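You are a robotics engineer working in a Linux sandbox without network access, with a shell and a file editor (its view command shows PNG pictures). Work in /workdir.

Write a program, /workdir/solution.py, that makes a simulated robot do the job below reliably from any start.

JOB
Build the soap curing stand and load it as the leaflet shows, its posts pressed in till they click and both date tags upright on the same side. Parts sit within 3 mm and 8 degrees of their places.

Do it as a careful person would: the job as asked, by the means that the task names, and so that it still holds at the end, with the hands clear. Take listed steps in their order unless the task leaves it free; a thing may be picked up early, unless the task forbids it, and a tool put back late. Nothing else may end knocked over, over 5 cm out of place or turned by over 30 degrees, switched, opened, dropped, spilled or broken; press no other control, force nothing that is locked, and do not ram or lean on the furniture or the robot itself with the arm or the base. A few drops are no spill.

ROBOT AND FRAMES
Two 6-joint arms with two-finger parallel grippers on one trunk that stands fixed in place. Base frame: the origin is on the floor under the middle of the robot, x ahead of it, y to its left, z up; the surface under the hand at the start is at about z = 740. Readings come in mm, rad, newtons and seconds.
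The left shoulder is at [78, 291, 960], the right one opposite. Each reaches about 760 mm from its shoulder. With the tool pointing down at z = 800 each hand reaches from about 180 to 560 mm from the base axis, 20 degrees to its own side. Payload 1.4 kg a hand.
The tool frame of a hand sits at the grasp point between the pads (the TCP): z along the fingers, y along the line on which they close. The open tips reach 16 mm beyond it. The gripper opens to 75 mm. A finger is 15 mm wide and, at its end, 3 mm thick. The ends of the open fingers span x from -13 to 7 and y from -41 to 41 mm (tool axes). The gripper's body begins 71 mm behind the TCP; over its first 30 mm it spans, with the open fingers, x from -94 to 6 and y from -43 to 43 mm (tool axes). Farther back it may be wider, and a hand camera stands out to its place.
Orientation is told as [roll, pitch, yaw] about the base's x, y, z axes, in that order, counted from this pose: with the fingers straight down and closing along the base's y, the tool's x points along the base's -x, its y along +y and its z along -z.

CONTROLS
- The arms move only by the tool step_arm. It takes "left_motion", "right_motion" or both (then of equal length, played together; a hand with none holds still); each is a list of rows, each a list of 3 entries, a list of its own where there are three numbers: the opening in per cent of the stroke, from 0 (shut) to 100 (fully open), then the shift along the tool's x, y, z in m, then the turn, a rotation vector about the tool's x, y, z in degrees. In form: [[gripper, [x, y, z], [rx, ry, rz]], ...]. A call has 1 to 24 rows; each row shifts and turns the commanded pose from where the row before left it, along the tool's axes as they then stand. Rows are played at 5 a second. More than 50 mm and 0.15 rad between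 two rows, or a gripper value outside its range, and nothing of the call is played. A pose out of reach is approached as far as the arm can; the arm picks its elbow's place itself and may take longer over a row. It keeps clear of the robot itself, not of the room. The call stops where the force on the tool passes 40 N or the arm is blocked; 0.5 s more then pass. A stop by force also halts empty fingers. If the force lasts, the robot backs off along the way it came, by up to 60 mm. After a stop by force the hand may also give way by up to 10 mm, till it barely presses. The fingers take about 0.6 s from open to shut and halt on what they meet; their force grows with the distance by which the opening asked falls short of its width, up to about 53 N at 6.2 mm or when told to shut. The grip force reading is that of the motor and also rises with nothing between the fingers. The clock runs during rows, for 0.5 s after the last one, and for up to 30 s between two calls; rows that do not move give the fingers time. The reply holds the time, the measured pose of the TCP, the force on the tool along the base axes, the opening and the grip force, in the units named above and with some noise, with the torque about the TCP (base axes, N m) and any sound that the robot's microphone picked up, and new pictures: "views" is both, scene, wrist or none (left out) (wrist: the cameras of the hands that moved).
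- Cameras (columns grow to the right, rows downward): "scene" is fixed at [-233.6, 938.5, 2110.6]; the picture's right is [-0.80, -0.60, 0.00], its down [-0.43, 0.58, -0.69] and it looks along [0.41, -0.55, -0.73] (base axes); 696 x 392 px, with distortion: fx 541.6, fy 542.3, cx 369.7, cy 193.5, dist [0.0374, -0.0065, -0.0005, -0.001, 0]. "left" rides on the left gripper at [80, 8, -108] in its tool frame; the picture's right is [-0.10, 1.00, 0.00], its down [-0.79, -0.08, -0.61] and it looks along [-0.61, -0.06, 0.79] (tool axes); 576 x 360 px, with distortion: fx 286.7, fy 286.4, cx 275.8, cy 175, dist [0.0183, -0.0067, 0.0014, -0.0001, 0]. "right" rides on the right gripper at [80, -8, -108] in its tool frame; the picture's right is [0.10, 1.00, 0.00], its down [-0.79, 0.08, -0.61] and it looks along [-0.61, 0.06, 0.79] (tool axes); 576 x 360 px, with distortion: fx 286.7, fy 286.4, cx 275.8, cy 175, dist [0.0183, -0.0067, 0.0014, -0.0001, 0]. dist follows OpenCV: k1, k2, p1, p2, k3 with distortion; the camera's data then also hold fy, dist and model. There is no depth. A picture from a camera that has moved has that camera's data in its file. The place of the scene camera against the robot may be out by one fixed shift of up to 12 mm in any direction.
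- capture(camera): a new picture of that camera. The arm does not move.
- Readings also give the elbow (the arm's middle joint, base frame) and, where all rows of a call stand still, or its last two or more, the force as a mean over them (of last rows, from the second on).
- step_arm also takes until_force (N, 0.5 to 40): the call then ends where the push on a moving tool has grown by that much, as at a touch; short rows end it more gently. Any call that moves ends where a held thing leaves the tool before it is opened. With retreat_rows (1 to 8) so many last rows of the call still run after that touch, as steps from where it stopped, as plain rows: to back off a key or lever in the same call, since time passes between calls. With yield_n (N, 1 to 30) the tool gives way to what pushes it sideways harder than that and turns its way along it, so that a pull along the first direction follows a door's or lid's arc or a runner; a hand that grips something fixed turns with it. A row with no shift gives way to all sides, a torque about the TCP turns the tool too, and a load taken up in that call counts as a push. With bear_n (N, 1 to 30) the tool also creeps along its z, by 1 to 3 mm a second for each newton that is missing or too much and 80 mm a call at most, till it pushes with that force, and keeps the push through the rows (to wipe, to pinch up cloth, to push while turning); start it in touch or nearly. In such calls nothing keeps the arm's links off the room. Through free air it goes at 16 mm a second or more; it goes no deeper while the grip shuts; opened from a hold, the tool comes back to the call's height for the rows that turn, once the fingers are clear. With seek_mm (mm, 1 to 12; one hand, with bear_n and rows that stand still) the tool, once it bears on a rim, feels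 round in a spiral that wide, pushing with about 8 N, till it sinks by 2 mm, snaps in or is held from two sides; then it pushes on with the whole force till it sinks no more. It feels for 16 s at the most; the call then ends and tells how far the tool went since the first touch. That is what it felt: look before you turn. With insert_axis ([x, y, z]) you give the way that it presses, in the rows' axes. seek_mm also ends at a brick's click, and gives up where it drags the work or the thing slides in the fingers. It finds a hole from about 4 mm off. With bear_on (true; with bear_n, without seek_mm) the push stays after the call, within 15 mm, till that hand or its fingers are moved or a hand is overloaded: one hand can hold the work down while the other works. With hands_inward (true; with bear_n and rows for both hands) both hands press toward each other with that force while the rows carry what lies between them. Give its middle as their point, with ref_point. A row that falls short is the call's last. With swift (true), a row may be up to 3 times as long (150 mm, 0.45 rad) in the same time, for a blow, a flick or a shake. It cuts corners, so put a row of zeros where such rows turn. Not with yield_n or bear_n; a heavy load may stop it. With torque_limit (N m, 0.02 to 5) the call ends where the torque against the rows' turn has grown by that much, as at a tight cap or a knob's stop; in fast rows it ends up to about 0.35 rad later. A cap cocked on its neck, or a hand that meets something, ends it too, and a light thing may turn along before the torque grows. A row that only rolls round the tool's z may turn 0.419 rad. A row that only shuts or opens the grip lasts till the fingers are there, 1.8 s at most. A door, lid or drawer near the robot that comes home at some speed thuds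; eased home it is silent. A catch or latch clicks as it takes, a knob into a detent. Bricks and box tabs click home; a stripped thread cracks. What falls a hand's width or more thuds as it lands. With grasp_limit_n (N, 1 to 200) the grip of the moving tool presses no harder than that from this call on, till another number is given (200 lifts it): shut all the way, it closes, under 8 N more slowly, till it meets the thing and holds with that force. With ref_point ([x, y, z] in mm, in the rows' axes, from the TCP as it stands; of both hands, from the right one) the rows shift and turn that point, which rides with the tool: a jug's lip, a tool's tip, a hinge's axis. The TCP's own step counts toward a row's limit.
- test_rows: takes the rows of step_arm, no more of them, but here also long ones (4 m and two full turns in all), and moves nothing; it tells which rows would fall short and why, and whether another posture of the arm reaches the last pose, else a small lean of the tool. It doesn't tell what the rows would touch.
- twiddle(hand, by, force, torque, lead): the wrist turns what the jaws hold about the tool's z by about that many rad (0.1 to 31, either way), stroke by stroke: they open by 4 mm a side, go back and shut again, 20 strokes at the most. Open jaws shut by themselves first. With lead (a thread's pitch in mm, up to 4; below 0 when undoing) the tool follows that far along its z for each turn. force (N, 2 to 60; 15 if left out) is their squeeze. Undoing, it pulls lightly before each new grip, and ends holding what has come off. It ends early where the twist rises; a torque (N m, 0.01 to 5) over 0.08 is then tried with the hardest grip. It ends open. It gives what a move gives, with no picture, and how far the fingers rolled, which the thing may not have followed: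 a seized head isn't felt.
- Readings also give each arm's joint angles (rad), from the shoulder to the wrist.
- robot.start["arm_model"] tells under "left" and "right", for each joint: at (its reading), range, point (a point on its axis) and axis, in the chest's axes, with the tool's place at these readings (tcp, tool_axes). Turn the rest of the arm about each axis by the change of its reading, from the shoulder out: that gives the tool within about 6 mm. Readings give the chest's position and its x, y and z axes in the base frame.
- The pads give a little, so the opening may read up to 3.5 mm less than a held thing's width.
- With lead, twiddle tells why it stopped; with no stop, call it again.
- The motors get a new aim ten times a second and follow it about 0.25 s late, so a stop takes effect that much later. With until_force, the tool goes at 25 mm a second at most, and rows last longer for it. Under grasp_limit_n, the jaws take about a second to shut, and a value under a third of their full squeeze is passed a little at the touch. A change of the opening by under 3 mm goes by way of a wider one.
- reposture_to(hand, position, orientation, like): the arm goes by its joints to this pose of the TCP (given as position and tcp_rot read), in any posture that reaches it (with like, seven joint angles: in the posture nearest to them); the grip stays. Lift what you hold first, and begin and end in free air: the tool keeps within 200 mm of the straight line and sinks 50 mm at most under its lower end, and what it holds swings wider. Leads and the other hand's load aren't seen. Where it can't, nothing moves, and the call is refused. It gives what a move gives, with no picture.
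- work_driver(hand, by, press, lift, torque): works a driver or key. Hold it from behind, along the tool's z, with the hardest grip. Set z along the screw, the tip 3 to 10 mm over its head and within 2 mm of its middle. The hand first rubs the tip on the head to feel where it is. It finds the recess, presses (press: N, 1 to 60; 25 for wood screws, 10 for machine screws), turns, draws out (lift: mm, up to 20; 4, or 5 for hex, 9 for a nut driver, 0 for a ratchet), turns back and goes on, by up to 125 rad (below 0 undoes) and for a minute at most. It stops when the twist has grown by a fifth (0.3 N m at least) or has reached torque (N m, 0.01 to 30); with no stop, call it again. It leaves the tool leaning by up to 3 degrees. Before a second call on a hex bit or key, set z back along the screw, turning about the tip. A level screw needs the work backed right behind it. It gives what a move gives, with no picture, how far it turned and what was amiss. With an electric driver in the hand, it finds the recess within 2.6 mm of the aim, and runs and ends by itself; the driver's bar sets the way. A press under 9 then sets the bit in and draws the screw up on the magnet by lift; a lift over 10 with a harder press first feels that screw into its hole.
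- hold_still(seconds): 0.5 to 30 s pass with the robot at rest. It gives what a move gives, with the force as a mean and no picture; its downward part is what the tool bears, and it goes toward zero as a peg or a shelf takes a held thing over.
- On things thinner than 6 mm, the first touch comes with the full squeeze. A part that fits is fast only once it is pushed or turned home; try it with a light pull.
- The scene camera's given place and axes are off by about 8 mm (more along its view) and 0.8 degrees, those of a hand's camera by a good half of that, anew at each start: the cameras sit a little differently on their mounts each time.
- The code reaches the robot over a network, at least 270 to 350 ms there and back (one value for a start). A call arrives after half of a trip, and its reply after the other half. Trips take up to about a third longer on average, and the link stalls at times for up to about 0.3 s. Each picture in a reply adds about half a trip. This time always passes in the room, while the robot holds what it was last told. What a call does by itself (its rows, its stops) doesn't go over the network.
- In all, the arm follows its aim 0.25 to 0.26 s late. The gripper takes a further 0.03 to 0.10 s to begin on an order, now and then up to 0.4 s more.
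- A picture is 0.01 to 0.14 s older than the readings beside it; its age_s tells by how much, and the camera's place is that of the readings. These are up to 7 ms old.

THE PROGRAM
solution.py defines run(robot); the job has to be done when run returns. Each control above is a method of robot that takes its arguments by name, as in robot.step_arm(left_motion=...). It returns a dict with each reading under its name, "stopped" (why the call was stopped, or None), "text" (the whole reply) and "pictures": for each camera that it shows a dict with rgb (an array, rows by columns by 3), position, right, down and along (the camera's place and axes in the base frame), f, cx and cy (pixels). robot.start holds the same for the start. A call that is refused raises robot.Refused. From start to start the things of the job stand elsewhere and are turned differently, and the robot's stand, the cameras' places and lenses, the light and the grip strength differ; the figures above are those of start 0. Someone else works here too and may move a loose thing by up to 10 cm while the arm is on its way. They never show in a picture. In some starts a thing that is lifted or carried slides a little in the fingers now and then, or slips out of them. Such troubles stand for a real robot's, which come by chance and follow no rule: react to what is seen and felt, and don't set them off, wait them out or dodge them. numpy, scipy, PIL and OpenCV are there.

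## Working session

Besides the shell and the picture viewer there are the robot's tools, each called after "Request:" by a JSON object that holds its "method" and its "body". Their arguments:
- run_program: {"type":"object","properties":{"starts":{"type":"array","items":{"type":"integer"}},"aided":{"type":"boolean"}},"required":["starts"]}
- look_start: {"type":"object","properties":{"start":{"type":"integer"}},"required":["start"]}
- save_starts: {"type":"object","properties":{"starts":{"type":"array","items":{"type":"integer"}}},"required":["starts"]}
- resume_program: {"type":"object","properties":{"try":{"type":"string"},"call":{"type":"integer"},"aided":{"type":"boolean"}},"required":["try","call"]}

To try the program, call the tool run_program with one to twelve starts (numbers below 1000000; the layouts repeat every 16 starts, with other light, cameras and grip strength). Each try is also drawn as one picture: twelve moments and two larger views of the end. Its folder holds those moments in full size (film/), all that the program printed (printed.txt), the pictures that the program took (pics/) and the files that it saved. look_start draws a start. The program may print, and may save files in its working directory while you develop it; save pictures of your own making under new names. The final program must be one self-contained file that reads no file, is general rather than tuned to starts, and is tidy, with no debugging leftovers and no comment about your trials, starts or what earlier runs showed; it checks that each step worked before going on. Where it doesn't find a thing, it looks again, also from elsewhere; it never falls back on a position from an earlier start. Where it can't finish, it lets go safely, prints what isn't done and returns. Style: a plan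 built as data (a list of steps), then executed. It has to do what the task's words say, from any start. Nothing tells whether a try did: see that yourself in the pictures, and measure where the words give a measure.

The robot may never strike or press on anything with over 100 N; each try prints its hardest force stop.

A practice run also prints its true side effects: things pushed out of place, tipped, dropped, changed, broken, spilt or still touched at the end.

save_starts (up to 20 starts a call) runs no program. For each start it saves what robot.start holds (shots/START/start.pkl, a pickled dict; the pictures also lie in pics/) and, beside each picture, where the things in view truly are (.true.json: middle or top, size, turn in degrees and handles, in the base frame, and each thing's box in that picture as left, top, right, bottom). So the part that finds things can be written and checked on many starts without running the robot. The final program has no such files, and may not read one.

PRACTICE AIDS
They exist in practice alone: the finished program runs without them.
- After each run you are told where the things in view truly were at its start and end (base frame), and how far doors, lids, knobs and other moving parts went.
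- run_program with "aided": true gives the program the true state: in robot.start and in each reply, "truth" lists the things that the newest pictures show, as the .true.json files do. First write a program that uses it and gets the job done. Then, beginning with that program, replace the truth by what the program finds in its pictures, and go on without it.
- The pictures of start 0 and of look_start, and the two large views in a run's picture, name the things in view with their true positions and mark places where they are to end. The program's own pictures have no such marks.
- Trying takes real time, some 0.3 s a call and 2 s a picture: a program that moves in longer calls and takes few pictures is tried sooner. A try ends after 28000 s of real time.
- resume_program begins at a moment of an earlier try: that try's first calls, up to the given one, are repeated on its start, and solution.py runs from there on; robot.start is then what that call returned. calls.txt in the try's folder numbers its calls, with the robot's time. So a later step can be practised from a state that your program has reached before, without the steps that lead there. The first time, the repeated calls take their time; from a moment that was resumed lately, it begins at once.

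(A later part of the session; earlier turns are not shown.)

```bash
cd /workdir; cat src/40_trays.py src/45_search.py src/50_room.py
```

```text
# ----------------------------------------------------- the trays, and calibration by them

def floor_plan(corner, size, cell, height):
    """A level grid of points; rows run along x and columns along y."""
    xs, ys = (corner[k] + cell * np.arange(int(size[k] / cell)) for k in (0, 1))
    return np.stack(np.meshgrid(xs, ys, [height], indexing="ij"), -1)[:, :, 0]


def patch(half, yaw, cell, size):
    """A turned rectangle as a filter kernel for such a grid."""
    points = floor_plan((-size * cell, -size * cell), [(2 * size + 1.5) * cell] * 2, cell, 0)
    local = abs(points @ turn(Z, yaw)[:3, :2])
    return np.clip((np.array(half[:2]) - local) / cell + 0.5, 0, 1).prod(-1).astype(np.float32)


def spot_trays(picture):
    """Finds base and deck as long wooden patches and fits them. The darker one is the base."""
    cell = 5.0
    grid = floor_plan((200, -650), (560, 1100), cell, MAT_Z + 20)
    pixels = picture.project(grid)
    rgb, seen = picture.colours(pixels) + 10, picture.sees(grid, pixels).astype(np.float32)
    warmth = np.log(rgb[..., 0] / rgb[..., 2])
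    wooden = np.tanh((warmth - np.percentile(warmth[seen > 0], 20) - 0.35) * 6).astype(np.float32) * seen
    yaws, scores = np.arange(-24, 25, 4), []
    for yaw in yaws:
        inner, outer = patch((46, 172), yaw, cell, 44), patch((76, 210), yaw, cell, 44)
        ring = outer - patch((60, 190), yaw, cell, 44)
        scores.append(cv2.filter2D(wooden, -1, inner / inner.sum() - ring / ring.sum(), borderType=0))
    best, best_yaw, found = np.max(scores, 0), np.argmax(scores, 0), []
    for _ in range(4):
        cell_at = np.unravel_index(best.argmax(), best.shape)
        guess = level(np.r_[grid[cell_at][:2], MAT_Z], yaws[best_yaw[cell_at]])
        inside = np.all(abs(carry(inverse(guess), grid)[..., :2]) < (45, 170), -1) & (seen > 0)
        best[np.all(abs(carry(inverse(guess), grid)[..., :2]) < (80, 200), -1)] = -9
        for kind, colour in (("base", "brown"), ("deck", "wood")):
            thing = Thing(kind, colour, guess)
            fit = max((fit_edges([picture], thing, guess @ shift((x, y, 0)), spread(30, 5), (12, 9, 6, 4, 3, 2))
                       for x in (-7, 7) for y in (-24, -8, 8, 24)), key=lambda fit: fit.support)
            thing.pose = fit.pose
            if share(fit) > 0.55 and fit.support > 120 and inside.any():
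                found.append((thing, fit.support, np.median(rgb[inside][:, 1])))
    pairs = [(base, deck) for base, deck in itertools.permutations(found, 2)
             if (base[0].kind, deck[0].kind) == ("base", "deck") and base[2] < 0.8 * deck[2]]
    if not pairs:
        return None
    base, deck = max(pairs, key=lambda pair: pair[0][1] + pair[1][1])
    return base[0], deck[0]


def sight_trays(picture, trays):
    """Fits the trays in a picture whose camera may point several degrees off."""
    logs = np.log(picture.rgb.astype(np.float32) + 10)
    maps = []
    for channel in (logs[..., 0] - logs[..., 2], logs[..., 0]):
        right, down = (cv2.Sobel(channel, -1, k, 1 - k) / 4 for k in (1, 0))
        for cos, sin, _ in spokes(12).tolist():
            fall = (-(right * cos + down * sin) - abs(right * sin - down * cos) - 0.02).clip(0, 0.12)
            maps.append(cv2.GaussianBlur(cv2.dilate(fall, np.ones((5, 5))), (0, 0), 1.5)[::2, ::2])
    maps = np.pad(np.array(maps), ((0, 0), (60, 60), (60, 60)))
    samples = [visible_edges(picture, tray, tray.pose) for tray in trays]
    points, normals, kinds = (np.concatenate(part)[::3] for part in zip(*samples))
    camera, steps, tried = picture.pose, np.arange(-4, 5, 1), []
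    for right, down, roll in itertools.product(range(-48, 49, 16), range(-48, 49, 16), range(-6, 7, 2)):
        picture.pose = camera @ twist(np.r_[0, 0, 0, np.array([down, right]) / picture.focal, np.radians(roll)])
        across = normals @ picture.pose[:3, :3]
        layer = (np.round(np.arctan2(across[:, 1], across[:, 0]) * 6 / np.pi) % 12 + 12 * kinds).astype(int)
        at = (picture.project(points) / 2).round().clip(-50, picture.size // 2 + 50).astype(int) + 60
        votes = maps[layer[:, None, None], at[:, 1, None, None] + steps[:, None], at[:, 0, None, None] + steps].sum(0)
        row, column = np.unravel_index(votes.argmax(), votes.shape)
        rest = np.array([steps[row], -steps[column]]) * 2 / picture.focal
        tried.append((votes.max(), picture.pose @ twist(np.r_[0, 0, 0, rest, 0])))
    picture.pose = camera
    starts = [camera @ inverse(pose) for _, pose in sorted(tried, key=lambda trial: -trial[0])[:4]]
    return [max((fit_edges([picture], tray, start @ tray.pose, spread(15, 2), (10, 7, 5, 3, 2, 2))
                 for start in starts), key=lambda fit: fit.support) for tray in trays]


FINGERTIP = np.array([7.5, 0.0, 12.7])


def find_fingertip(pictures):
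    """Where the camera sees the shut fingers' tip: their outline is in all its pictures."""
    edges = 0
    for picture in pictures:
        logs = np.log(picture.rgb.astype(np.float32) + 10)
        edges += np.minimum(np.hypot(norm(cv2.Sobel(logs, -1, 1, 0)), norm(cv2.Sobel(logs, -1, 0, 1))), 3)
    flank = [(0, side * (2.2 + 0.152 * back), -back) for back in range(2, 23) for side in (-1, 1)]
    outline = FINGERTIP + np.array(flank + [(0, y, 0) for y in np.linspace(-1, 1, 9)])
    pixels = picture.project(carry(picture.tool, np.vstack([outline, outline * (1, 0, 1) - 3 * Z, FINGERTIP])))
    offset = np.zeros(2)
    for step, count, calm in ((1.0, 24, 1), (0.1, 15, 0)):
        tries = offset + step * np.array(list(itertools.product(range(-count, count + 1), repeat=2)))
        at = (pixels[None, :-1] + tries[:, None]).astype(np.float32)
        on, within = np.split(cv2.remap(edges, at[..., 0], at[..., 1], cv2.INTER_CUBIC), 2, axis=1)
        offset = tries[(on.sum(1) - calm * within.sum(1)).argmax()]
    return (pixels[-1] + offset - picture.centre) / picture.focal


Sighting = namedtuple("Sighting", "picture tray in_camera weight")
ERROR_SIGMA = np.r_[np.radians([0.3, 0.3, 0.3, 4, 4, 4]), 30, 30, 30, 5, 5, 5, np.radians([0.5] * 3)]


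def sighting(picture, tray, fit):
    """A tray's pose as one camera saw it, weighted in the tray's own axes."""
    axes = np.kron(np.eye(2), fit.pose[:3, :3])
    variance = inverse(axes.T @ fit.information @ axes + spread(50, 10)) + inverse(spread(0.6, 0.15))
    return Sighting(picture, tray, inverse(picture.pose) @ fit.pose, np.linalg.cholesky(inverse(variance)).T)


def calibrate(arms, trays, sightings):
    """Fits the arms' errors and the trays' places so that all sightings agree."""
    def apply(values):
        for k, arm in enumerate(arms):
            arm.error = values[15 * k:15 * k + 15]
        for tray, (x, y, yaw) in zip(trays, values[30:].reshape(-1, 3)):
            tray.pose = level((x, y, MAT_Z), yaw)

    def misfit(seen):
        arm = seen.picture.arm
        return seen.weight @ difference(seen.tray.pose, arm.true(seen.picture.joints) @ arm.eye @ seen.in_camera)

    def belief(arm):
        """The errors are small, and nearly cancel at the TCP in front of the shoulder."""
        ahead = hand_pose(arm.chain.shoulder + (340, 0, -60))
        astray = arm.true(arm.chain.solve(ahead)[0])[:3, 3] - ahead[:3, 3]
        tip = carry(inverse(arm.eye), FINGERTIP)
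        tip_astray = [] if arm.fingertip is None else (tip[:2] / tip[2] - arm.fingertip) / (0.002, 0.004)
        return np.r_[arm.error / ERROR_SIGMA, astray / (1.5, 3, 1.5), tip_astray]

    def residuals(values):
        apply(values)
        return np.concatenate([misfit(seen) for seen in sightings] + [belief(arm) for arm in arms])

    values = np.r_[arms[0].error, arms[1].error,
                   np.ravel([(*tray.position[:2], heading(tray.pose[:3, 0])) for tray in trays])]
    probes = np.diag(np.r_[ERROR_SIGMA, ERROR_SIGMA, np.ones(3 * len(trays))] * 1e-3)
    for k in range(6):
        now = residuals(values)
        if k % 3 == 0:
            slopes = np.array([residuals(values + probe) - now for probe in probes]).T
        weights = np.ones(len(now))
        sizes = norm(now[:6 * len(sightings)].reshape(-1, 6))
        weights[:6 * len(sightings)] = np.repeat(1 / (1 + (sizes / max(4, 2 * np.median(sizes))) ** 2), 6)
        values = values - probes @ np.linalg.solve(slopes.T * weights @ slopes, slopes.T * weights @ now)
    apply(values)
    return np.array([norm(misfit(seen)) for seen in sightings])


def face_slot(tray, pictures):
    """Turns the tray's frame round if the pictures show its slot on the other side."""
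    darkness = []
    for side in (1, -1):
        lines = np.array([[(side * (SLOT_X + x), y, TRAY_TOP[tray.kind]) for y in range(-16, 17, 4)]
                          for x in (-6, -1, 0, 1, 6)], float)
        ratios = []
        for picture in pictures:
            points = carry(tray.pose, lines)
            pixels = picture.project(points)
            if picture.sees(points, pixels).all():
                light = np.median(picture.colours(pixels)[..., 0], 1) + 5
                ratios.append(light[1:4].min() / light[[0, 4]].min())
        darkness.append(np.median(ratios) if ratios else 0.9)
    if darkness[1] < darkness[0]:
        tray.pose = tray.pose @ turn(Z, 180)
    return darkness


# ------------------------------------------------------------- the table and what is on it
# Lengths on the table count from the place that is meant for the base.

TABLE_X, TABLE_Y, MAT_X, MAT_Y = (-257, 282), 600, (-222, 62), 436
SILL_Y, SILL_Z = 527, (200, 290)
LEAFLET_FOOT, LEAFLET_LEAN, LEAFLET_HALF = 82, 30, np.array([2.0, 210.0, 150.0])
PLATFORM = (shift((35, 0, 860)), (120, 428, 30))


def best_shift(pictures, borders, direction, shifts):
    """The shift at which pictures get darker across borders, each given as points and a step."""
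    light = np.vstack([points - step for points, step in borders]) + shifts[:, None, None] * direction
    dark = np.vstack([points + step for points, step in borders]) + shifts[:, None, None] * direction
    total = np.zeros(len(shifts))
    for picture in pictures:
        pixels = picture.project(light), picture.project(dark)
        fall = np.log(picture.colours(pixels[0])[..., 2] + 6) - np.log(picture.colours(pixels[1])[..., 2] + 6)
        total += (fall.clip(-0.5, 0.5) * picture.sees(light, pixels[0]) * picture.sees(dark, pixels[1])).sum(1)
    return shifts[total.argmax()] * direction


class Table:
    """Where the table with its mat, the walls, the window sill and the leaflet are."""

    def __init__(self, pictures, base):
        def line(start, end):
            return self.origin + np.linspace(start, end, 20)

        self.origin = np.r_[base.position[:2], TABLE_Z]
        shifts = np.arange(-160, 161, 2.0)
        self.origin += best_shift(pictures, [(line((x, -450, 0), (x, 450, 0)), 4 * np.sign(x) * X)
                                             for x in TABLE_X], X, shifts)
        self.origin += best_shift(pictures, [(line((-200, y, z), (50, y, z)), 4 * side * Y) for y, z, side in
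                                             ((-TABLE_Y, 0, -1), (-MAT_Y, 6, 1), (MAT_Y, 6, -1))], Y, shifts)
        board = shift(self.origin + LEAFLET_FOOT * X) @ turn(Y, LEAFLET_LEAN) @ shift(LEAFLET_HALF[2] * Z)
        sides = [(carry(board, np.linspace((0, side, 0), (0, side, 0.9), 20) * LEAFLET_HALF), 5 * side * Y)
                 for side in (-1, 1)]
        board = shift(best_shift(pictures, sides, Y, shifts)) @ board
        self.leaflet = (board @ shift(40 * X), LEAFLET_HALF + (40, 3, 3))
        self.holders = []
        self.fixtures = [self.block(TABLE_X, (-900, 2000), (-60, -5)), self.block(MAT_X, (-MAT_Y, MAT_Y), (-50, 1)),
                         self.leaflet,
                         self.block((TABLE_X[1], 600), (-900, 2000), (0, 900)),
                         self.block((-900, 600), (-900, -TABLE_Y), (0, 900)),
                         self.block((-900, 600), (-900, -SILL_Y), SILL_Z),
                         self.block(TABLE_X, (TABLE_Y + 30, 2000), (0, 80)),
                         PLATFORM]

    def block(self, *ranges):
        ranges = np.array(ranges, float)
        return shift(self.origin + ranges.mean(1)), np.diff(ranges)[:, 0] / 2

    def inside(self, points, xs, half_width):
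        """How far points lie inside a rectangle on the table."""
        x, y = np.moveaxis((points - self.origin)[..., :2], -1, 0)
        return np.minimum(np.minimum(x - xs[0], xs[1] - x), half_width - abs(y))

    def ground(self, points):
        return np.where(self.inside(points, MAT_X, MAT_Y) > 0, MAT_Z, TABLE_Z)


# The ways in which a thing can rest: its turn, the height of its middle and the yaws that differ.
STANCES = {"soap": [(np.eye(4), 25, 180), (turn(X, 90), 11, 180), (turn(Y, 90), 35, 180)],
           "tag": [(np.eye(4), 20, 180), (turn(Y, 90), 1.5, 90)],
           "post": [(np.eye(4), 56, 1), (turn(Y, 90), 9, 360)],
           "base": [(np.eye(4), 0, 180)], "deck": [(np.eye(4), 0, 180)]}
# The ways in which it can lean on something after a fall.
LEANING = {"soap": [(turn(X, 30), 27, 360), (turn(X, 60), 22, 360), (turn(Y, 30), 39, 360), (turn(Y, 60), 42, 360)],
           "tag": [(turn(Y, 30), 18, 360), (turn(Y, 60), 11, 360)],
           "post": [(turn(Y, tilt), 5 + 50 * abs(np.cos(np.radians(tilt))), 360) for tilt in (25, 50, 70, 110, 130, 155)]}
# The share of its edges by which a thing is surely known.
SURE = {"soap": 0.52, "tag": 0.44, "post": 0.42, "base": 0.4, "deck": 0.45}
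CELL, POST_PITCH = np.array([5.0, 5.0, 10.0]), 52.0


class Search:
    """Finds things by the colours that several pictures agree on in a grid of space."""

    def __init__(self, pictures, table, centre, radius, top=850):
        self.pictures, self.table = pictures, table
        low = np.maximum(centre[:2] - radius, table.origin[:2] + (TABLE_X[0], -TABLE_Y))
        high = np.minimum(centre[:2] + radius, table.origin[:2] + (TABLE_X[1], TABLE_Y - 20))
        self.grid = np.moveaxis(np.mgrid[low[0]:high[0]:CELL[0], low[1]:high[1]:CELL[1],
                                         TABLE_Z + 6:top:CELL[2]], 0, -1).astype(np.float32)
        self.votes = np.zeros((len(COLOURS),) + self.grid.shape[:3], np.float32)
        for picture in pictures:
            labels = picture.labels(self.grid)
            weight = np.minimum(1, (380 / norm(self.grid - picture.pose[:3, 3])) ** 3)
            for number, votes in enumerate(self.votes):
                votes += weight * (labels == number)

    def occupancy(self, colour, others):
        """How surely each cell outside the known things is filled with a colour."""
        own, grey = self.votes[list(COLOURS).index(colour)], self.votes[GREY]
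        if colour == "wood":
            own = own + 0.7 * self.votes[list(COLOURS).index("orange")]
        filled = own / (own + 2 * grey + 0.4 * (self.votes.sum(0) - own - grey) + 0.2)
        some = filled > 0.05
        known = Obstacles(others, [self.table.leaflet] + self.table.holders)
        filled[some] *= known.gaps(self.grid[some], far=6.0) > 4
        return filled

    def guesses(self, filled, boxes, stances):
        """For each stance and yaw of a shape: its pose, its height, and the best score and layer by place."""
        corners = np.array(list(itertools.product((-1, 0, 1), repeat=3)))
        inner = [centre + corners * np.maximum(half - 5, 0) for centre, half in boxes]
        outer = np.vstack([(points + corners * 14)[abs(corners).sum(1) % 3 > 0] for points in inner])
        reach = norm(outer).max()
        pad = np.ceil(reach / CELL).astype(int)
        padded = np.pad(filled, np.c_[pad, pad])

        def mean(points):
            cells = np.unique((points / CELL).round().astype(int), axis=0) + pad
            return sum(padded[x:, y:, z:][tuple(slice(n) for n in filled.shape)] for x, y, z in cells) / len(cells)

        for stance, height, yaws in stances:
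            lift = self.grid[..., 2] - self.table.ground(self.grid) - height
            unlikely = np.clip((abs(lift) - 5) / 40, 0, 0.25) + 9 * (lift < -6)
            for yaw in range(0, yaws, 5 if reach > 80 else 15):
                pose = turn(Z, yaw) @ stance
                around = carry(pose, outer)
                score = mean(carry(pose, np.vstack(inner))) - 0.7 * mean(around[around[:, 2] > -height]) - unlikely
                yield pose, height, score.max(2), score.argmax(2)

    def find_posts(self, others):
        """The four posts that stand in a row, and the bar that holds them."""
        places = POST_PITCH * np.array([-1.5, -0.5, 0.5, 1.5])[:, None] * Y
        boxes = [(place, SHAPES["post"].boxes[0][1]) for place in places]
        pose, height, score, _ = max(self.guesses(self.occupancy("wood", others), boxes, [(np.eye(4), 56, 180)]),
                                     key=lambda guess: guess[2].max())
        middle = self.grid[np.unravel_index(score.argmax(), score.shape)][0].astype(float)
        pose = shift(np.r_[middle[:2], MAT_Z + height]) @ pose
        posts = [Thing("post", "wood", shift(place)) for place in carry(pose, places)]
        for post in posts + posts:
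            post.pose = refit(self.pictures, post, spread((4, 4, 0.5), 0.3), (7, 5, 3, 2), others + posts).pose
        row = posts[-1].position - posts[0].position
        bar = level(np.mean([post.position for post in posts], 0) - (height - 7) * Z, heading(row))
        return (posts, (bar, np.array([112.0, 20.0, 7.0]))) if score.max() > 0.3 else ([], None)

    def is_likely(self, thing, fit, others, fallen):
        """Whether the edges and the colour of a find agree with the pictures, and there is room for it."""
        core = carry(thing.pose, CORNERS * thing.shape.boxes[0][1] / 2)
        sunk = -2 if thing.kind == "post" else 3
        gaps = [Obstacles([other]).gaps(core).min() + sunk * (other.kind in TRAY_TOP) for other in others]
        if min(gaps + [Obstacles([], [PLATFORM]).gaps(core).min()]) < 0 or fit.samples < 60:
            return False
        if fallen and thing.kind in LEANING:
            return share(fit) > SURE[thing.kind] and filling(self.pictures, thing, others) > SURE[thing.kind] + 0.1
        return share(fit) > 0.3

    def best_of(self, thing, starts, prior, others):
        """Moves a thing to the best of the fits from several starting poses, and returns that."""
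        fits = []
        for thing.pose in starts:
            fits.append(refit(self.pictures, thing, prior, (9, 6, 4, 3, 2), others))
        for _ in range(2):
            thing.pose = max(fits, key=merit).pose
            fits.append(refit(self.pictures, thing, prior, (6, 4, 3, 2), others))
        thing.pose = max(fits, key=merit).pose
        return max(fits, key=merit)

    def find(self, kind, colour, count, others, fallen, hints=()):
        """Up to count things of a kind and colour that are not among the others.

        hints are lists of poses to try before those that the colours point to.
        """
        stances, prior = STANCES[kind][:1 if kind == "tag" else None], spread((12, 12, 3), (5, 5, 20))
        if fallen and kind in LEANING:
            stances, prior = STANCES[kind] + LEANING[kind], spread((12, 12, 6), (12, 12, 20))
        guesses = self.guesses(self.occupancy(colour, others), SHAPES[kind].boxes[:1], stances)
        poses, heights, scores, layers = (np.array(part) for part in zip(*guesses))
        floor, found = self.grid[:, :, 0], []

        def peaks():
            for _ in range(count + 3):
                if scores.max() > 0.12:
                    distance = norm(floor - floor[np.unravel_index(scores.max(0).argmax(), floor.shape[:2])])
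                    local = np.where(distance < 25, scores, -9).reshape(len(poses), -1)
                    scores[:, distance < 18] = -9
                    yield [start(k, local[k].argmax()) for k in np.argsort(-local.max(1))[:30 if fallen else 8]]

        def start(k, number):
            cell = np.unravel_index(number, floor.shape[:2])
            position = self.grid[cell][layers[k][cell]].astype(float)
            resting = self.table.ground(position) + heights[k]
            return shift(np.r_[position[:2], resting if position[2] < resting + 9 else position[2]]) @ poses[k]

        for starts in itertools.chain(hints, peaks()):
            thing = Thing(kind, colour, None)
            fit = self.best_of(thing, starts, prior, others)
            if self.is_likely(thing, fit, others + [other for _, other in found], fallen):
                if kind in ("tag", "post") and thing.pose[2, 2] < 0.95:
                    thing.pose = (print_up if kind == "tag" else foot_down)(self.pictures, thing, others)
                found.append((fit, thing))
                scores[:, thing.covers(floor, 12)] = -9
            if sum(share(fit) > 0.6 for fit, _ in found) >= count:
                break
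        return [thing for _, thing in sorted(found, key=lambda entry: -share(entry[0]))[:count]]


def print_up(pictures, tag, others):
    """A tag's pose, turned so that the print is in its upper half."""
    face, ink = np.moveaxis(np.mgrid[0:1, -17:18, -17:18], 0, -1)[0].astype(float), 0.1 * Z
    points = carry(tag.pose, face)
    for picture in pictures:
        pixels = picture.project(points)
        slant = abs(unit(picture.pose[:3, 3] - tag.position) @ tag.pose[:3, 0])
        if slant > 0.4 and picture.sees(points, pixels).all() and not behind(picture, points[::17, ::17].reshape(-1, 3), others).any():
            light = np.log(picture.colours(pixels).sum(-1) + 18)
            strokes = cv2.morphologyEx(light, cv2.MORPH_BLACKHAT, np.ones((7, 7), np.uint8))
            ink = ink + (strokes[..., None] * face).sum((0, 1))
    return tag.pose @ max((turn(X, angle) for angle in (0, 90, 180, 270)), key=lambda turned: turned[:3, 2] @ ink)


def foot_down(pictures, post, others):
    """A post's pose, turned so that its blunt and its pointed peg are where the pictures show them."""
    fits = [fit_edges(pictures, post, post.pose @ turn(X, angle), spread(3, 3), (3, 2, 2), others) for angle in (0, 180)]
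    return max(fits, key=merit).pose


def refit(pictures, thing, prior, reaches, others):
    """Fits a thing from its last known pose, in the pictures that show it best."""
    def worth(picture):
        points = carry(thing.pose, thing.shape.edges[::7, :3])
        return picture.sees(points, picture.project(points)).mean() / norm(thing.position - picture.pose[:3, 3])

    near = [other for other in others if other is not thing and
            (other.kind in TRAY_TOP or norm(other.position - thing.position) < 160)]
    return fit_edges(sorted(pictures, key=worth)[-6:], thing, thing.pose, prior, reaches, near)
# ------------------------------------------------------------------------- keeping clear

def hand_balls(opening):
    """The hand as balls (x, y, z, radius) in the tool frame."""
    body = [(x, y, z, 13) for x in np.linspace(-83, -4, 5) for y in (-33, -11, 11, 33) for z in (-76, -96)]
    motor = [(-44, 0, -122, 42), (-44, 0, -160, 42)]
    camera = [(87, 0, -117, 22)] + [(x, 0, -112, 10) for x in (18, 36, 54)]
    fingers = finger_points(opening)
    return np.vstack([np.c_[fingers, np.zeros(len(fingers))], body, motor, camera])


def surface_points(thing, spacing=14):
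    """Points over the boxes of a thing, in its own frame."""
    points = []
    for centre, half in thing.shape.boxes:
        grid = np.array(list(itertools.product(*(np.linspace(-1, 1, 2 + int(2 * h / spacing)) for h in half))))
        points.append(centre + half * grid[abs(grid).max(1) == 1])
    return np.vstack(points)


class Obstacles:
    """Boxes to keep clear of. With grazing, the hand may brush the things."""

    def __init__(self, things, fixtures=(), grazing=False):
        self.things, self.grazing = things, grazing
        boxes = [(thing.pose @ shift(centre), np.maximum(half - 4 * grazing, 1))
                 for thing in things for centre, half in thing.shape.boxes]
        poses, halves = zip(*(boxes + list(fixtures)))
        self.poses, self.halves = np.array(poses), np.array(halves, float)
        self.extent = (abs(self.poses[:, :3, :3]) @ self.halves[..., None])[..., 0]

    def gaps(self, points, radii=0.0, far=40.0):
        """How far each ball stays from the nearest box, up to far."""
        gaps = np.full(points.shape[:-1], far)
        radii = np.broadcast_to(radii, gaps.shape)
        cloud, centres = points.reshape(-1, 3), self.poses[:, :3, 3]
        away = np.maximum(cloud.min(0, initial=1e9) - centres, centres - cloud.max(0, initial=-1e9)) - self.extent
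        some = away.max(1) < far + radii.max(initial=0)
        for pose, half, extent in zip(self.poses[some], self.halves[some], self.extent[some]):
            near = (abs(points - pose[:3, 3]) - extent).max(-1) < far + radii
            if near.any():
                beyond = abs((points[near] - pose[:3, 3]) @ pose[:3, :3]) - half
                gap = norm(np.maximum(beyond, 0)) + np.minimum(beyond.max(1), 0) - radii[near]
                gaps[near] = np.minimum(gaps[near], gap)
        return gaps

    def clearance(self, arm, joints, balls, far=12.0):
        """The smallest gap of the hand, wrist and forearm for each row of joint readings."""
        tools = arm.true(joints)
        points = balls[:, :3] @ np.swapaxes(tools[:, :3, :3], 1, 2) + tools[:, None, :3, 3]
        elbow, end, wrist = np.split(arm.chain.links(arm.true_joints(joints)), 3, axis=1)
        forearm = end + (elbow - end) * np.array([[0], [0.25], [0.5], [0.75], [1]])
        motor = wrist + 58 * unit(np.cross(wrist - end, np.cross(Z, wrist - arm.chain.shoulder)))
        radii = np.r_[balls[:, 3], [45] * 5, 38]
        return self.gaps(np.concatenate([points, forearm, motor], 1), radii, far).min(1)


def raised(arm, joints, height, pull):
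    """Joints that take the tool up to a height and nearer to the shoulder, as far as they can."""
    pose = arm.chain.forward(joints)
    inward = unit((arm.chain.shoulder - pose[:3, 3]) * (1, 1, 0))
    joints = arm.chain.solve(shift(max(0, height - pose[2, 3]) * Z + pull * inward) @ pose)[0]
    joints = joints + max(0, FOREARM_BEND + 0.45 - joints[2]) * np.array([0, -0.5, 1, -0.5, 0, 0])
    return np.clip(joints, JOINT_LOW + 0.07, JOINT_HIGH - 0.07)


def eased(arm, corners, pace):
    """Joint readings along the corners, in rows that start and end gently, and the way gone."""
    fine = np.vstack([np.linspace(a, b, 30) for a, b in zip(corners, corners[1:])])
    poses = arm.chain.forward(fine)
    turned = np.linalg.norm(np.diff(poses[:, :3, :3], axis=0), axis=(1, 2)) * 215
    gone = np.r_[0, np.cumsum(np.maximum(norm(np.diff(poses[:, :3, 3], axis=0)), turned))]
    marks = [0.0]
    while marks[-1] < gone[-1] or len(marks) == 1:
        marks.append(min(gone[-1], marks[-1] + min(pace, 12 + marks[-1], 6 + 0.5 * (gone[-1] - marks[-1]))))
    return np.stack([np.interp(marks, gone, column) for column in fine.T], 1), np.array(marks)


def route(arm, goal, obstacles, margin):
    """The lowest way to the goal joints that keeps the hand and its load clear of things."""
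    balls = hand_balls(max(arm.width, arm.opening))
    if arm.load:
        points = carry(arm.hold, surface_points(arm.load))
        balls = np.vstack([balls, np.c_[points, np.zeros(len(points))]])
    best = None
    for height, pull in ((0, 0), (880, 0), (920, 0), (960, 0), (960, 70), (1010, 0), (1010, 70), (1070, 100)):
        vias = [raised(arm, end, height, pull) for end in (arm.joints, goal)] if height else []
        way, gone = eased(arm, [arm.joints] + vias + [goal], 32 if arm.load else 40)
        gaps = obstacles.clearance(arm, np.vstack([way, (way[1:] + way[:-1]) / 2]), balls, margin + 2.0)
        gone = np.r_[gone, (gone[1:] + gone[:-1]) / 2]
        wanted = np.minimum(gaps[0] + 0.15 * gone, gaps[len(way) - 1] + 0.15 * (gone.max() - gone)) - 2
        lack = (np.minimum(wanted, margin) - gaps).max()
        if best is None or lack < best[0]:
            best = lack, way[1:], gaps.min() - min(gaps[0], gaps[len(way) - 1], 4)
        if lack <= 0:
            break
    if best[2] < -3:
        raise Trouble("no free way")
    return best[1]
```

```bash
cd /workdir; cat src/60_planner.py
```

```text
# -------------------------------------------------------------------------------- grasps

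Grasp = namedtuple("Grasp", "pose width cost")
Move = namedtuple("Move", "cost thing arm grasp askew target seat")
BACK_OFF, RETREAT, LIFT = 58.0, 36.0, 26.0
REGRASP_COST, SWITCH_COST, ASKEW_COST = 3.5, 0.4, 0.09
# Fingers that close askew to a soap by so many degrees turn it square to themselves.
ASKEW = np.array([0, -10, 10, -20, 20, -30, 30, -40, 40])
# Degrees by which a tag leans in its slot, how far it then stays above its place, and the cost.
TAG_TILTS = ((0, 0, 0), (4.5, 0, 0.3), (9, 5, 1.0), (12, 6.5, 2.0))
# The fingers pass the opening that is asked by so much when they let go.
OVERSHOOT = 7.0
# A nearly stretched arm is too unsteady for a grip that fills the whole stroke.
STEADY_ROOM = 14.0
# How far below its origin the foot of a thing is.
FOOT = {"soap": 25, "tag": 20, "post": 53, "deck": 0}
# The points of the hand that may be lowest, as balls in the tool frame. The first two are the fingertips' corners.
HAND_CORNERS = np.array([(7.5, 0, 16, 0), (-7, 0, 16, 0), (-94, 0, -71, 8), (87, 0, -117, 23)])


def fan(closing, angles, width, cost, point, back):
    """Grasps that close along one axis of a thing and come at a point from several angles."""
    for angle in angles:
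        approach = carry(turn(closing, angle), X if closing[2] else -Z)
        pose = shift(point - approach * back)
        pose[:3, :3] = np.c_[np.cross(closing, approach), closing, approach]
        yield Grasp(pose, width, cost)


def soap_grasps(closing, cost):
    """Grasps over the middle of a soap, just inside its skin and, for a far reach, at a corner."""
    for pose, width, _ in fan(closing, np.arange(0, 180, 7.5), 2 * SOAP_HALF @ closing, cost, 0 * Z, 0):
        approach = pose[:3, 2]
        skin = max(15, np.min(SOAP_HALF / (abs(approach) + 1e-6)) - 5)
        corner = np.sign(approach.round(1)) * (SOAP_HALF - 9)
        for back, more in ((13 * approach, 0), (skin * approach, 0.3), (corner + 16 * approach, 1.5)):
            yield Grasp(shift(-back) @ pose, width, cost + more)


def post_grasps(height):
    """Grasps of a post at a height above its middle. Those that keep its foot in view cost less."""
    for grasp in fan(Y, np.arange(-52.5, 53, 7.5), 18, 0, height * Z, 2):
        x, _, z = carry(inverse(grasp.pose), -FOOT["post"] * Z)
        yield grasp._replace(cost=max(0, 18 - np.degrees(np.arctan2(80 - x, 108 + z))) / 8)


def low_grasps(closing, angles, width, point, depth):
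    """Grasps of a thing that lies with its x axis upright. The lowest corner of the fingertips is depth below a point."""
    for grasp in fan(closing, angles, width, 1.2, 0 * Z, 0):
        down, tips = np.sign(grasp.pose[0, 2]) * X, carry(grasp.pose, HAND_CORNERS[:2, :3])
        yield grasp._replace(pose=shift(point + depth * down - tips[(tips @ down).argmax()]) @ grasp.pose)


GRASPS = {"soap": [*soap_grasps(X, 0.7), *soap_grasps(Y, 0), *soap_grasps(Z, 0.2)],
          "tag": [grasp for y in (-12, -6, 0, 6, 12) for grasp in fan(X, range(-45, 46, 5), 3, 0, 12 * Z + y * Y, 8)],
          "post": [*post_grasps(28), *post_grasps(12)],
          "deck": [grasp for side in (1, -1) for axis, most, width, cost in ((Y, 52.5, 10, 0), (X, 30, 50, 0.4))
                   for grasp in fan(side * axis, np.arange(-most, most + 1, 7.5), width, cost, HANDLE + 5 * Z, 5)]}
GRASPS["tag"] += [*low_grasps(Y, (-105, -90, -75, 75, 90, 105), 40, 0 * Z, 1.5),
                  *low_grasps(Y, (-52, -45, -38, 38, 45, 52), 40, 8 * Z, 1.5),
                  *low_grasps(Z, (-15, 0, 15), 40, 0 * Z, 1.5), *low_grasps(-Z, (-15, 0, 15), 40, 0 * Z, 1.5)]
GRASPS["post"] += low_grasps(Y, np.outer((-1, 1), np.arange(37.5, 136, 7.5)).ravel(), 18, 16 * Z, 6.5)
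SYMMETRIES = {"soap": [np.eye(4)] + [turn(axis, 180) for axis in (X, Y, Z)], "tag": [np.eye(4), turn(Z, 180)],
              "post": [turn(Z, yaw) for yaw in range(0, 360, 10)], "deck": [np.eye(4)]}


def opening_for(width, askew):
    """An opening that just lets the fingers pass a thing, which may stand askew to them."""
    return min(STROKE, width + 10 + 1.3 * abs(askew))


def release_for(width):
    """An opening that just frees a thing."""
    return min(STROKE, width + (5 if width < 6 else 8))


def entries(kind, goal):
    """The poses in which a thing may be let go in its seat, and what they cost.

    A tag may be left leaning in the top of its slot, from where it drops home.
    """
    if kind != "tag":
        return [(goal, 0)]
    return [(goal @ shift(-10 * Z) @ turn(Y, side * tilt) @ shift((10 + rise) * Z), cost)
            for tilt, rise, cost in TAG_TILTS for side in {1, -1 if tilt else 1}]


def cheapest(moves):
    return min(filter(None, moves), key=lambda move: move.cost, default=None)


def backed(tools, distance):
    """Tool poses moved back and up from grasps."""
    tools = tools.copy()
    tools[..., :3, 3] += distance * unit(Z - tools[..., :3, 2])
    return tools


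def swung(pose, yaw):
    """A pose turned about the vertical through its origin."""
    return moved(pose, np.r_[0, 0, 0, 0, 0, np.radians(yaw)])


def approach_poses(tools, back=BACK_OFF):
    """Tool poses of grasps, and on the ways to them and up from them."""
    return np.stack([tools, backed(tools, back / 2), backed(tools, back), shift(LIFT * Z) @ tools])


class Choices:
    """What it costs each arm to take or leave a thing with each grasp, at several resting poses.

    Reach is worked out for all of them at once, the room round the hand only by check.
    """

    def __init__(self, arms, table, kind, poses, grasps):
        self.arms, self.kind, self.poses = arms, kind, np.array(poses)
        self.grasps = grasps
        self.copies = np.array(SYMMETRIES[kind])[:, None] @ np.array([grasp.pose for grasp in self.grasps])
        self.costs = np.full((len(poses), len(arms)) + self.copies.shape[:2], np.inf, np.float32)
        self.checked = set()
        upward = np.einsum("pi,sgij->psgj", self.poses[:, 2, :3], self.copies[:, :, :3, :3])
        row, copy, grasp = np.nonzero((upward[..., 2] < -0.48) & (abs(upward[..., 1]) < 0.5))
        tools = self.poses[row] @ self.copies[copy, grasp]
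        corners = HAND_CORNERS[:, :3] @ np.swapaxes(tools[:, :3, :3], 1, 2) + tools[:, None, :3, 3]
        above = (corners[..., 2] - HAND_CORNERS[:, 3] - table.ground(corners) + (kind == "tag") * np.array([5, 5, 0, 0])).min(1)
        lean = np.degrees(np.arctan2(-tools[:, 2, 0], -tools[:, 2, 2]))
        cost = np.array([each.cost for each in self.grasps])[grasp] + abs(lean - 18) / 90 + abs(tools[:, 2, 1]) + (abs(lean) > 56)
        for number, arm in enumerate(arms):
            room = arm.solve(tools)[1]
            self.costs[row, number, copy, grasp] = np.where((room > 0) & (above > 2),
                                                            cost + (1 - room / 30).clip(0) ** 2, np.inf)

    def check(self, row, obstacles, real=None, askew=0, leaving=False):
        """Strikes out the grasps at one pose for which there is no room. real is the thing as it stands."""
        self.checked.add(row)
        itself = Obstacles([real or Thing(self.kind, "", self.poses[row])])
        widths = np.array([grasp.width for grasp in self.grasps])
        self.costs[row, ..., widths + bool(askew) * (10 + 0.7 * abs(askew)) > STROKE] = np.inf
        if askew:
            pads = (self.poses[row] @ self.copies @ (0, 0, 14, 1))[..., :3]
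            self.costs[row, :, itself.gaps(pads) > -3] = np.inf
        for (arm, costs), width in itertools.product(zip(self.arms, self.costs[row]), set(widths)):
            some = np.isfinite(costs) & (widths == width)
            if some.any():
                joints, room = arm.solve(approach_poses(self.poses[row] @ self.copies[some],
                                                        RETREAT if leaving else BACK_OFF))
                balls = hand_balls(release_for(width) + OVERSHOOT if leaving else opening_for(width, askew))
                gap = obstacles.clearance(arm, joints.reshape(-1, 6), balls).reshape(room.shape).min(0)
                own = itself.clearance(arm, joints[:3].reshape(-1, 6), balls).reshape(3, -1).min(0)
                steady = (room[0] > STEADY_ROOM) | (width < 65) | obstacles.grazing
                free = (room.min(0) > -3) & (gap > 2 * (not leaving)) & (own > 1.5)
                costs[some] += np.where(free & steady, (1.5 - gap / 6).clip(0), np.inf)

    def shun(self, failures):
        """Makes grasps dearer that are like those which have failed, given as arms and tool poses."""
        for arm, tool in failures:
            rows = np.nonzero(norm(self.poses[:, :3, 3] - tool[:3, 3]) < 60)[0]
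            likeness = np.einsum("pij,sgjk,ik->psg", self.poses[rows, :3, :3], self.copies[..., :3, :3], tool[:3, :3])
            if arm in self.arms:
                self.costs[rows, self.arms.index(arm)] += 0.8 * np.exp(12 * (likeness - 3))

    def best(self):
        """Rows of poses by columns of arm and grasp, whichever way round the thing is taken."""
        return self.costs.min(2).reshape(len(self.poses), -1)

    def choice(self, row, column):
        """The arm, the grasp, and the symmetry by which it fits the pose."""
        number, grasp = divmod(column, len(self.grasps))
        return self.arms[number], self.grasps[grasp], SYMMETRIES[self.kind][self.costs[row, number, :, grasp].argmin()]


class Planner:
    """Finds how to take one thing to a goal, if need be by setting it down on the way."""

    def __init__(self, arms, table, thing, others, grazing=False):
        self.table, self.thing = table, thing
        self.obstacles = Obstacles(others, table.fixtures + table.holders, grazing)
        self.holder = next((arm for arm in arms if arm.load is thing), None)
        self.askew = ASKEW if thing.kind == "soap" and not self.holder else ASKEW[:1]
        if self.holder:
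            self.arms, self.grasps = [self.holder], [Grasp(inverse(self.holder.hold), self.holder.span, 0)]
            self.source = self.choices([thing.pose])
            self.source.costs[:], self.source.costs[0, 0, 0, 0], self.source.checked = np.inf, 0, {0}
        else:
            self.arms, self.grasps = arms, GRASPS[thing.kind]
            self.source = self.choices([swung(thing.pose, askew) for askew in self.askew])
            self.source.check(0, self.obstacles)

    def choices(self, poses):
        choices = Choices(self.arms, self.table, self.thing.kind, poses, self.grasps)
        choices.shun(self.thing.failures)
        return choices

    def resting_poses(self, anyhow=False):
        """Poses in which the thing could be set down, on the freest spots of table and mat.

        With anyhow it is set down just as it is held, and left to topple.
        """
        table, thing = self.table, self.thing
        stances = STANCES[thing.kind][thing.kind == "post":]
        if anyhow:
            stance = shift(-thing.position) @ thing.pose
            stances = [(stance, 4 - carry(stance, surface_points(thing))[:, 2].min(), 360)]
        if thing.kind == "deck":
            spots = [thing.position] + [table.origin + (x, y, 0) for x in (-150, -138) for y in (-25, 0, 25)]
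            return [level(np.r_[spot[:2], MAT_Z], yaw) for spot in spots for yaw in (0, 180)]
        grid = floor_plan(table.origin[:2] + (TABLE_X[0], -TABLE_Y), (540, 1200), 15, MAT_Z + 14).reshape(-1, 3)
        raised_things = Obstacles(self.obstacles.things, table.holders + table.fixtures[2:])
        free = np.minimum(raised_things.gaps(grid, far=110.0), table.inside(grid, TABLE_X, TABLE_Y) + 10)
        distance = np.min([norm((grid - arm.chain.shoulder)[:, :2]) for arm in self.arms], 0)
        free[(abs(table.inside(grid, MAT_X, MAT_Y)) < 42) | (distance > 620) | (free < 40) | (grid[:, 0] < 270)] = 0
        free[table.inside(grid, TABLE_X, TABLE_Y) < 70] = 0
        poses = []
        while free.max() > 0 and len(poses) < 1300:
            spot = grid[free.argmax()]
            free[norm(grid - spot) < 50] = 0
            for stance, height, _ in stances:
                poses += [level(np.r_[spot[:2], table.ground(spot) + height], yaw) @ stance
                          for yaw in range(0, 180 if thing.kind == "soap" else 360, 15)]
        return poses

    def check_stop(self, stops, row):
        """Strikes out a resting pose, or grasps at it, if other things are too near."""
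        points = carry(stops.poses[row], surface_points(self.thing))
        points[:, 2] = np.maximum(points[:, 2], MAT_Z + 8)
        if self.obstacles.gaps(points).min() < 9:
            stops.costs[row] = np.inf
        stops.check(row, self.obstacles)

    def move_aside(self, places=(), anyhow=False):
        """The cheapest move that sets the thing down well away from some places, or None."""
        poses = [pose for pose in self.resting_poses(anyhow)
                 if all(norm(pose[:3, 3] - place) > 190 for place in places)]
        if not poses:
            return None
        stops = self.choices(poses)
        extra = norm(stops.poses[:, :3, 3] - self.thing.position) / 400 + (abs(stops.poses[:, 2, 2]) < 0.5)
        while True:
            totals = stops.best() + self.source.best()[0] + extra[:, None]
            row, column = np.unravel_index(totals.argmin(), totals.shape)
            if not np.isfinite(totals.min()):
                return None
            if row in stops.checked:
                return self.joined(0, stops, row, column, totals.min())
            self.check_stop(stops, row)

    def drag_nearer(self):
        """A move that draws a soap towards a shoulder with the shut fingertips on its top, or None."""
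        thing, moves = self.thing, []
        if thing.kind != "soap" or abs(thing.pose[2, :3]).max() < 0.98:
            return None
        spots = carry(thing.pose, CORNERS * (SOAP_HALF - 8)) + 8 * Z
        spots = spots[spots[:, 2].argsort()[4:]]
        for arm, turned, length in itertools.product(self.arms, range(-60, 61, 15), (35, 60)):
            facing = heading(thing.position - arm.chain.shoulder)
            way = carry(turn(Z, facing + turned), -length * X)
            swept = carry(thing.pose, surface_points(thing)) + np.linspace(way / 3, way + 25 * unit(way), 4)[:, None]
            swept[..., 2] = np.maximum(swept[..., 2], thing.position[2] + 3)
            if self.obstacles.gaps(swept).min() < 4 or self.table.inside(swept, TABLE_X, TABLE_Y).min() < 10:
                continue
            tools = np.array([hand_pose(spot, facing + yaw, lean) @ shift(-FINGERTIP - Z) for spot in spots
                              for yaw in range(-45, 46, 15) for lean in (15, 30, 42, 51, 60)])
            poses = np.concatenate([approach_poses(tools)[:3], [shift(way * part) @ tools for part in (0.5, 1)]])
            joints, room = arm.solve(poses)
            gaps = self.obstacles.clearance(arm, joints.reshape(-1, 6), hand_balls(0)).reshape(room.shape).min(0)
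            worth = np.minimum(gaps - 2, room.min(0)) + 2 * tools[:, 2, 2] ** 2
            if worth.max() > 0:
                grasp = Grasp(inverse(thing.pose) @ tools[worth.argmax()], 0, 0)
                cost = -worth.max() - length * np.cos(np.radians(turned)) / 4
                moves.append(Move(cost, thing, arm, grasp, 0, shift(way) @ thing.pose, None))
        return cheapest(moves)

    def joined(self, first, stops, row, column, cost):
        arm, grasp, taken = self.source.choice(first, column)
        target = stops.poses[row] @ stops.choice(row, column)[2] @ inverse(taken)
        return Move(cost, self.thing, arm, grasp._replace(pose=taken @ grasp.pose), self.askew[first], target, None)

    def is_taken(self, goal):
        """Whether a loose thing lies where this one is to go."""
        loose = [other for other in self.obstacles.things if not other.seat and other.kind != "base"]
        return bool(loose) and Obstacles(loose).gaps(carry(goal, surface_points(self.thing))).min() < 1

    def move_to(self, seat, goal, active, direct):
        """The first move of the cheapest way to a seat whose pose is the goal, or None."""
        if self.is_taken(goal):
            return None
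        moves = [(self.move_into(seat, pose, active, direct), cost) for pose, cost in entries(seat.kind, goal)]
        return cheapest(move._replace(cost=move.cost + cost) for move, cost in moves if move)

    def move_into(self, seat, goal, active, direct):
        """The same for one pose in the seat. Stops on the way are checked only once they are chosen.

        A tag can't go in held by its rims: the opening fingers would tip the soaps beside it.
        """
        stops = self.choices([goal] + ([] if direct else self.resting_poses()))
        if seat.kind == "tag":
            stops.costs[0, ..., [grasp.width > 6 for grasp in stops.grasps]] = np.inf
        stops.check(0, self.obstacles, leaving=True)
        tall = (stops.poses[:, 2, 3] > MAT_Z + 27) * (self.thing.kind == "soap") * 0.7
        switch = np.repeat([SWITCH_COST * (arm is not active) for arm in self.arms], len(stops.grasps))
        costs = stops.best()
        while True:
            rest = np.r_[0, np.full(len(costs) - 1, np.inf)]
            for _ in range(0 if direct else 3):
                by_grasp = (costs + rest[:, None]).min(0)
                rest[1:] = (REGRASP_COST + tall + (costs + by_grasp).min(1))[1:]
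            by_grasp = (costs + rest[:, None]).min(0)
            totals = self.source.best() + by_grasp + switch + ASKEW_COST * abs(self.askew)[:, None]
            first, column = np.unravel_index(totals.argmin(), totals.shape)
            if not np.isfinite(totals.min()):
                return None
            if first not in self.source.checked:
                self.source.check(first, self.obstacles, self.thing, self.askew[first])
                continue
            rows = [(costs[:, column] + rest).argmin()]
            while rows[-1] and len(rows) < 5:
                rows.append((costs[:, (costs[rows[-1]] + by_grasp).argmin()] + rest).argmin())
            if stops.checked.issuperset(rows):
                move = self.joined(first, stops, rows[0], column, totals.min())
                return move._replace(seat=None if rows[0] else seat)
            for row in set(rows) - stops.checked:
                self.check_stop(stops, row)
                costs[row] = stops.costs[row].min(1).ravel()
```

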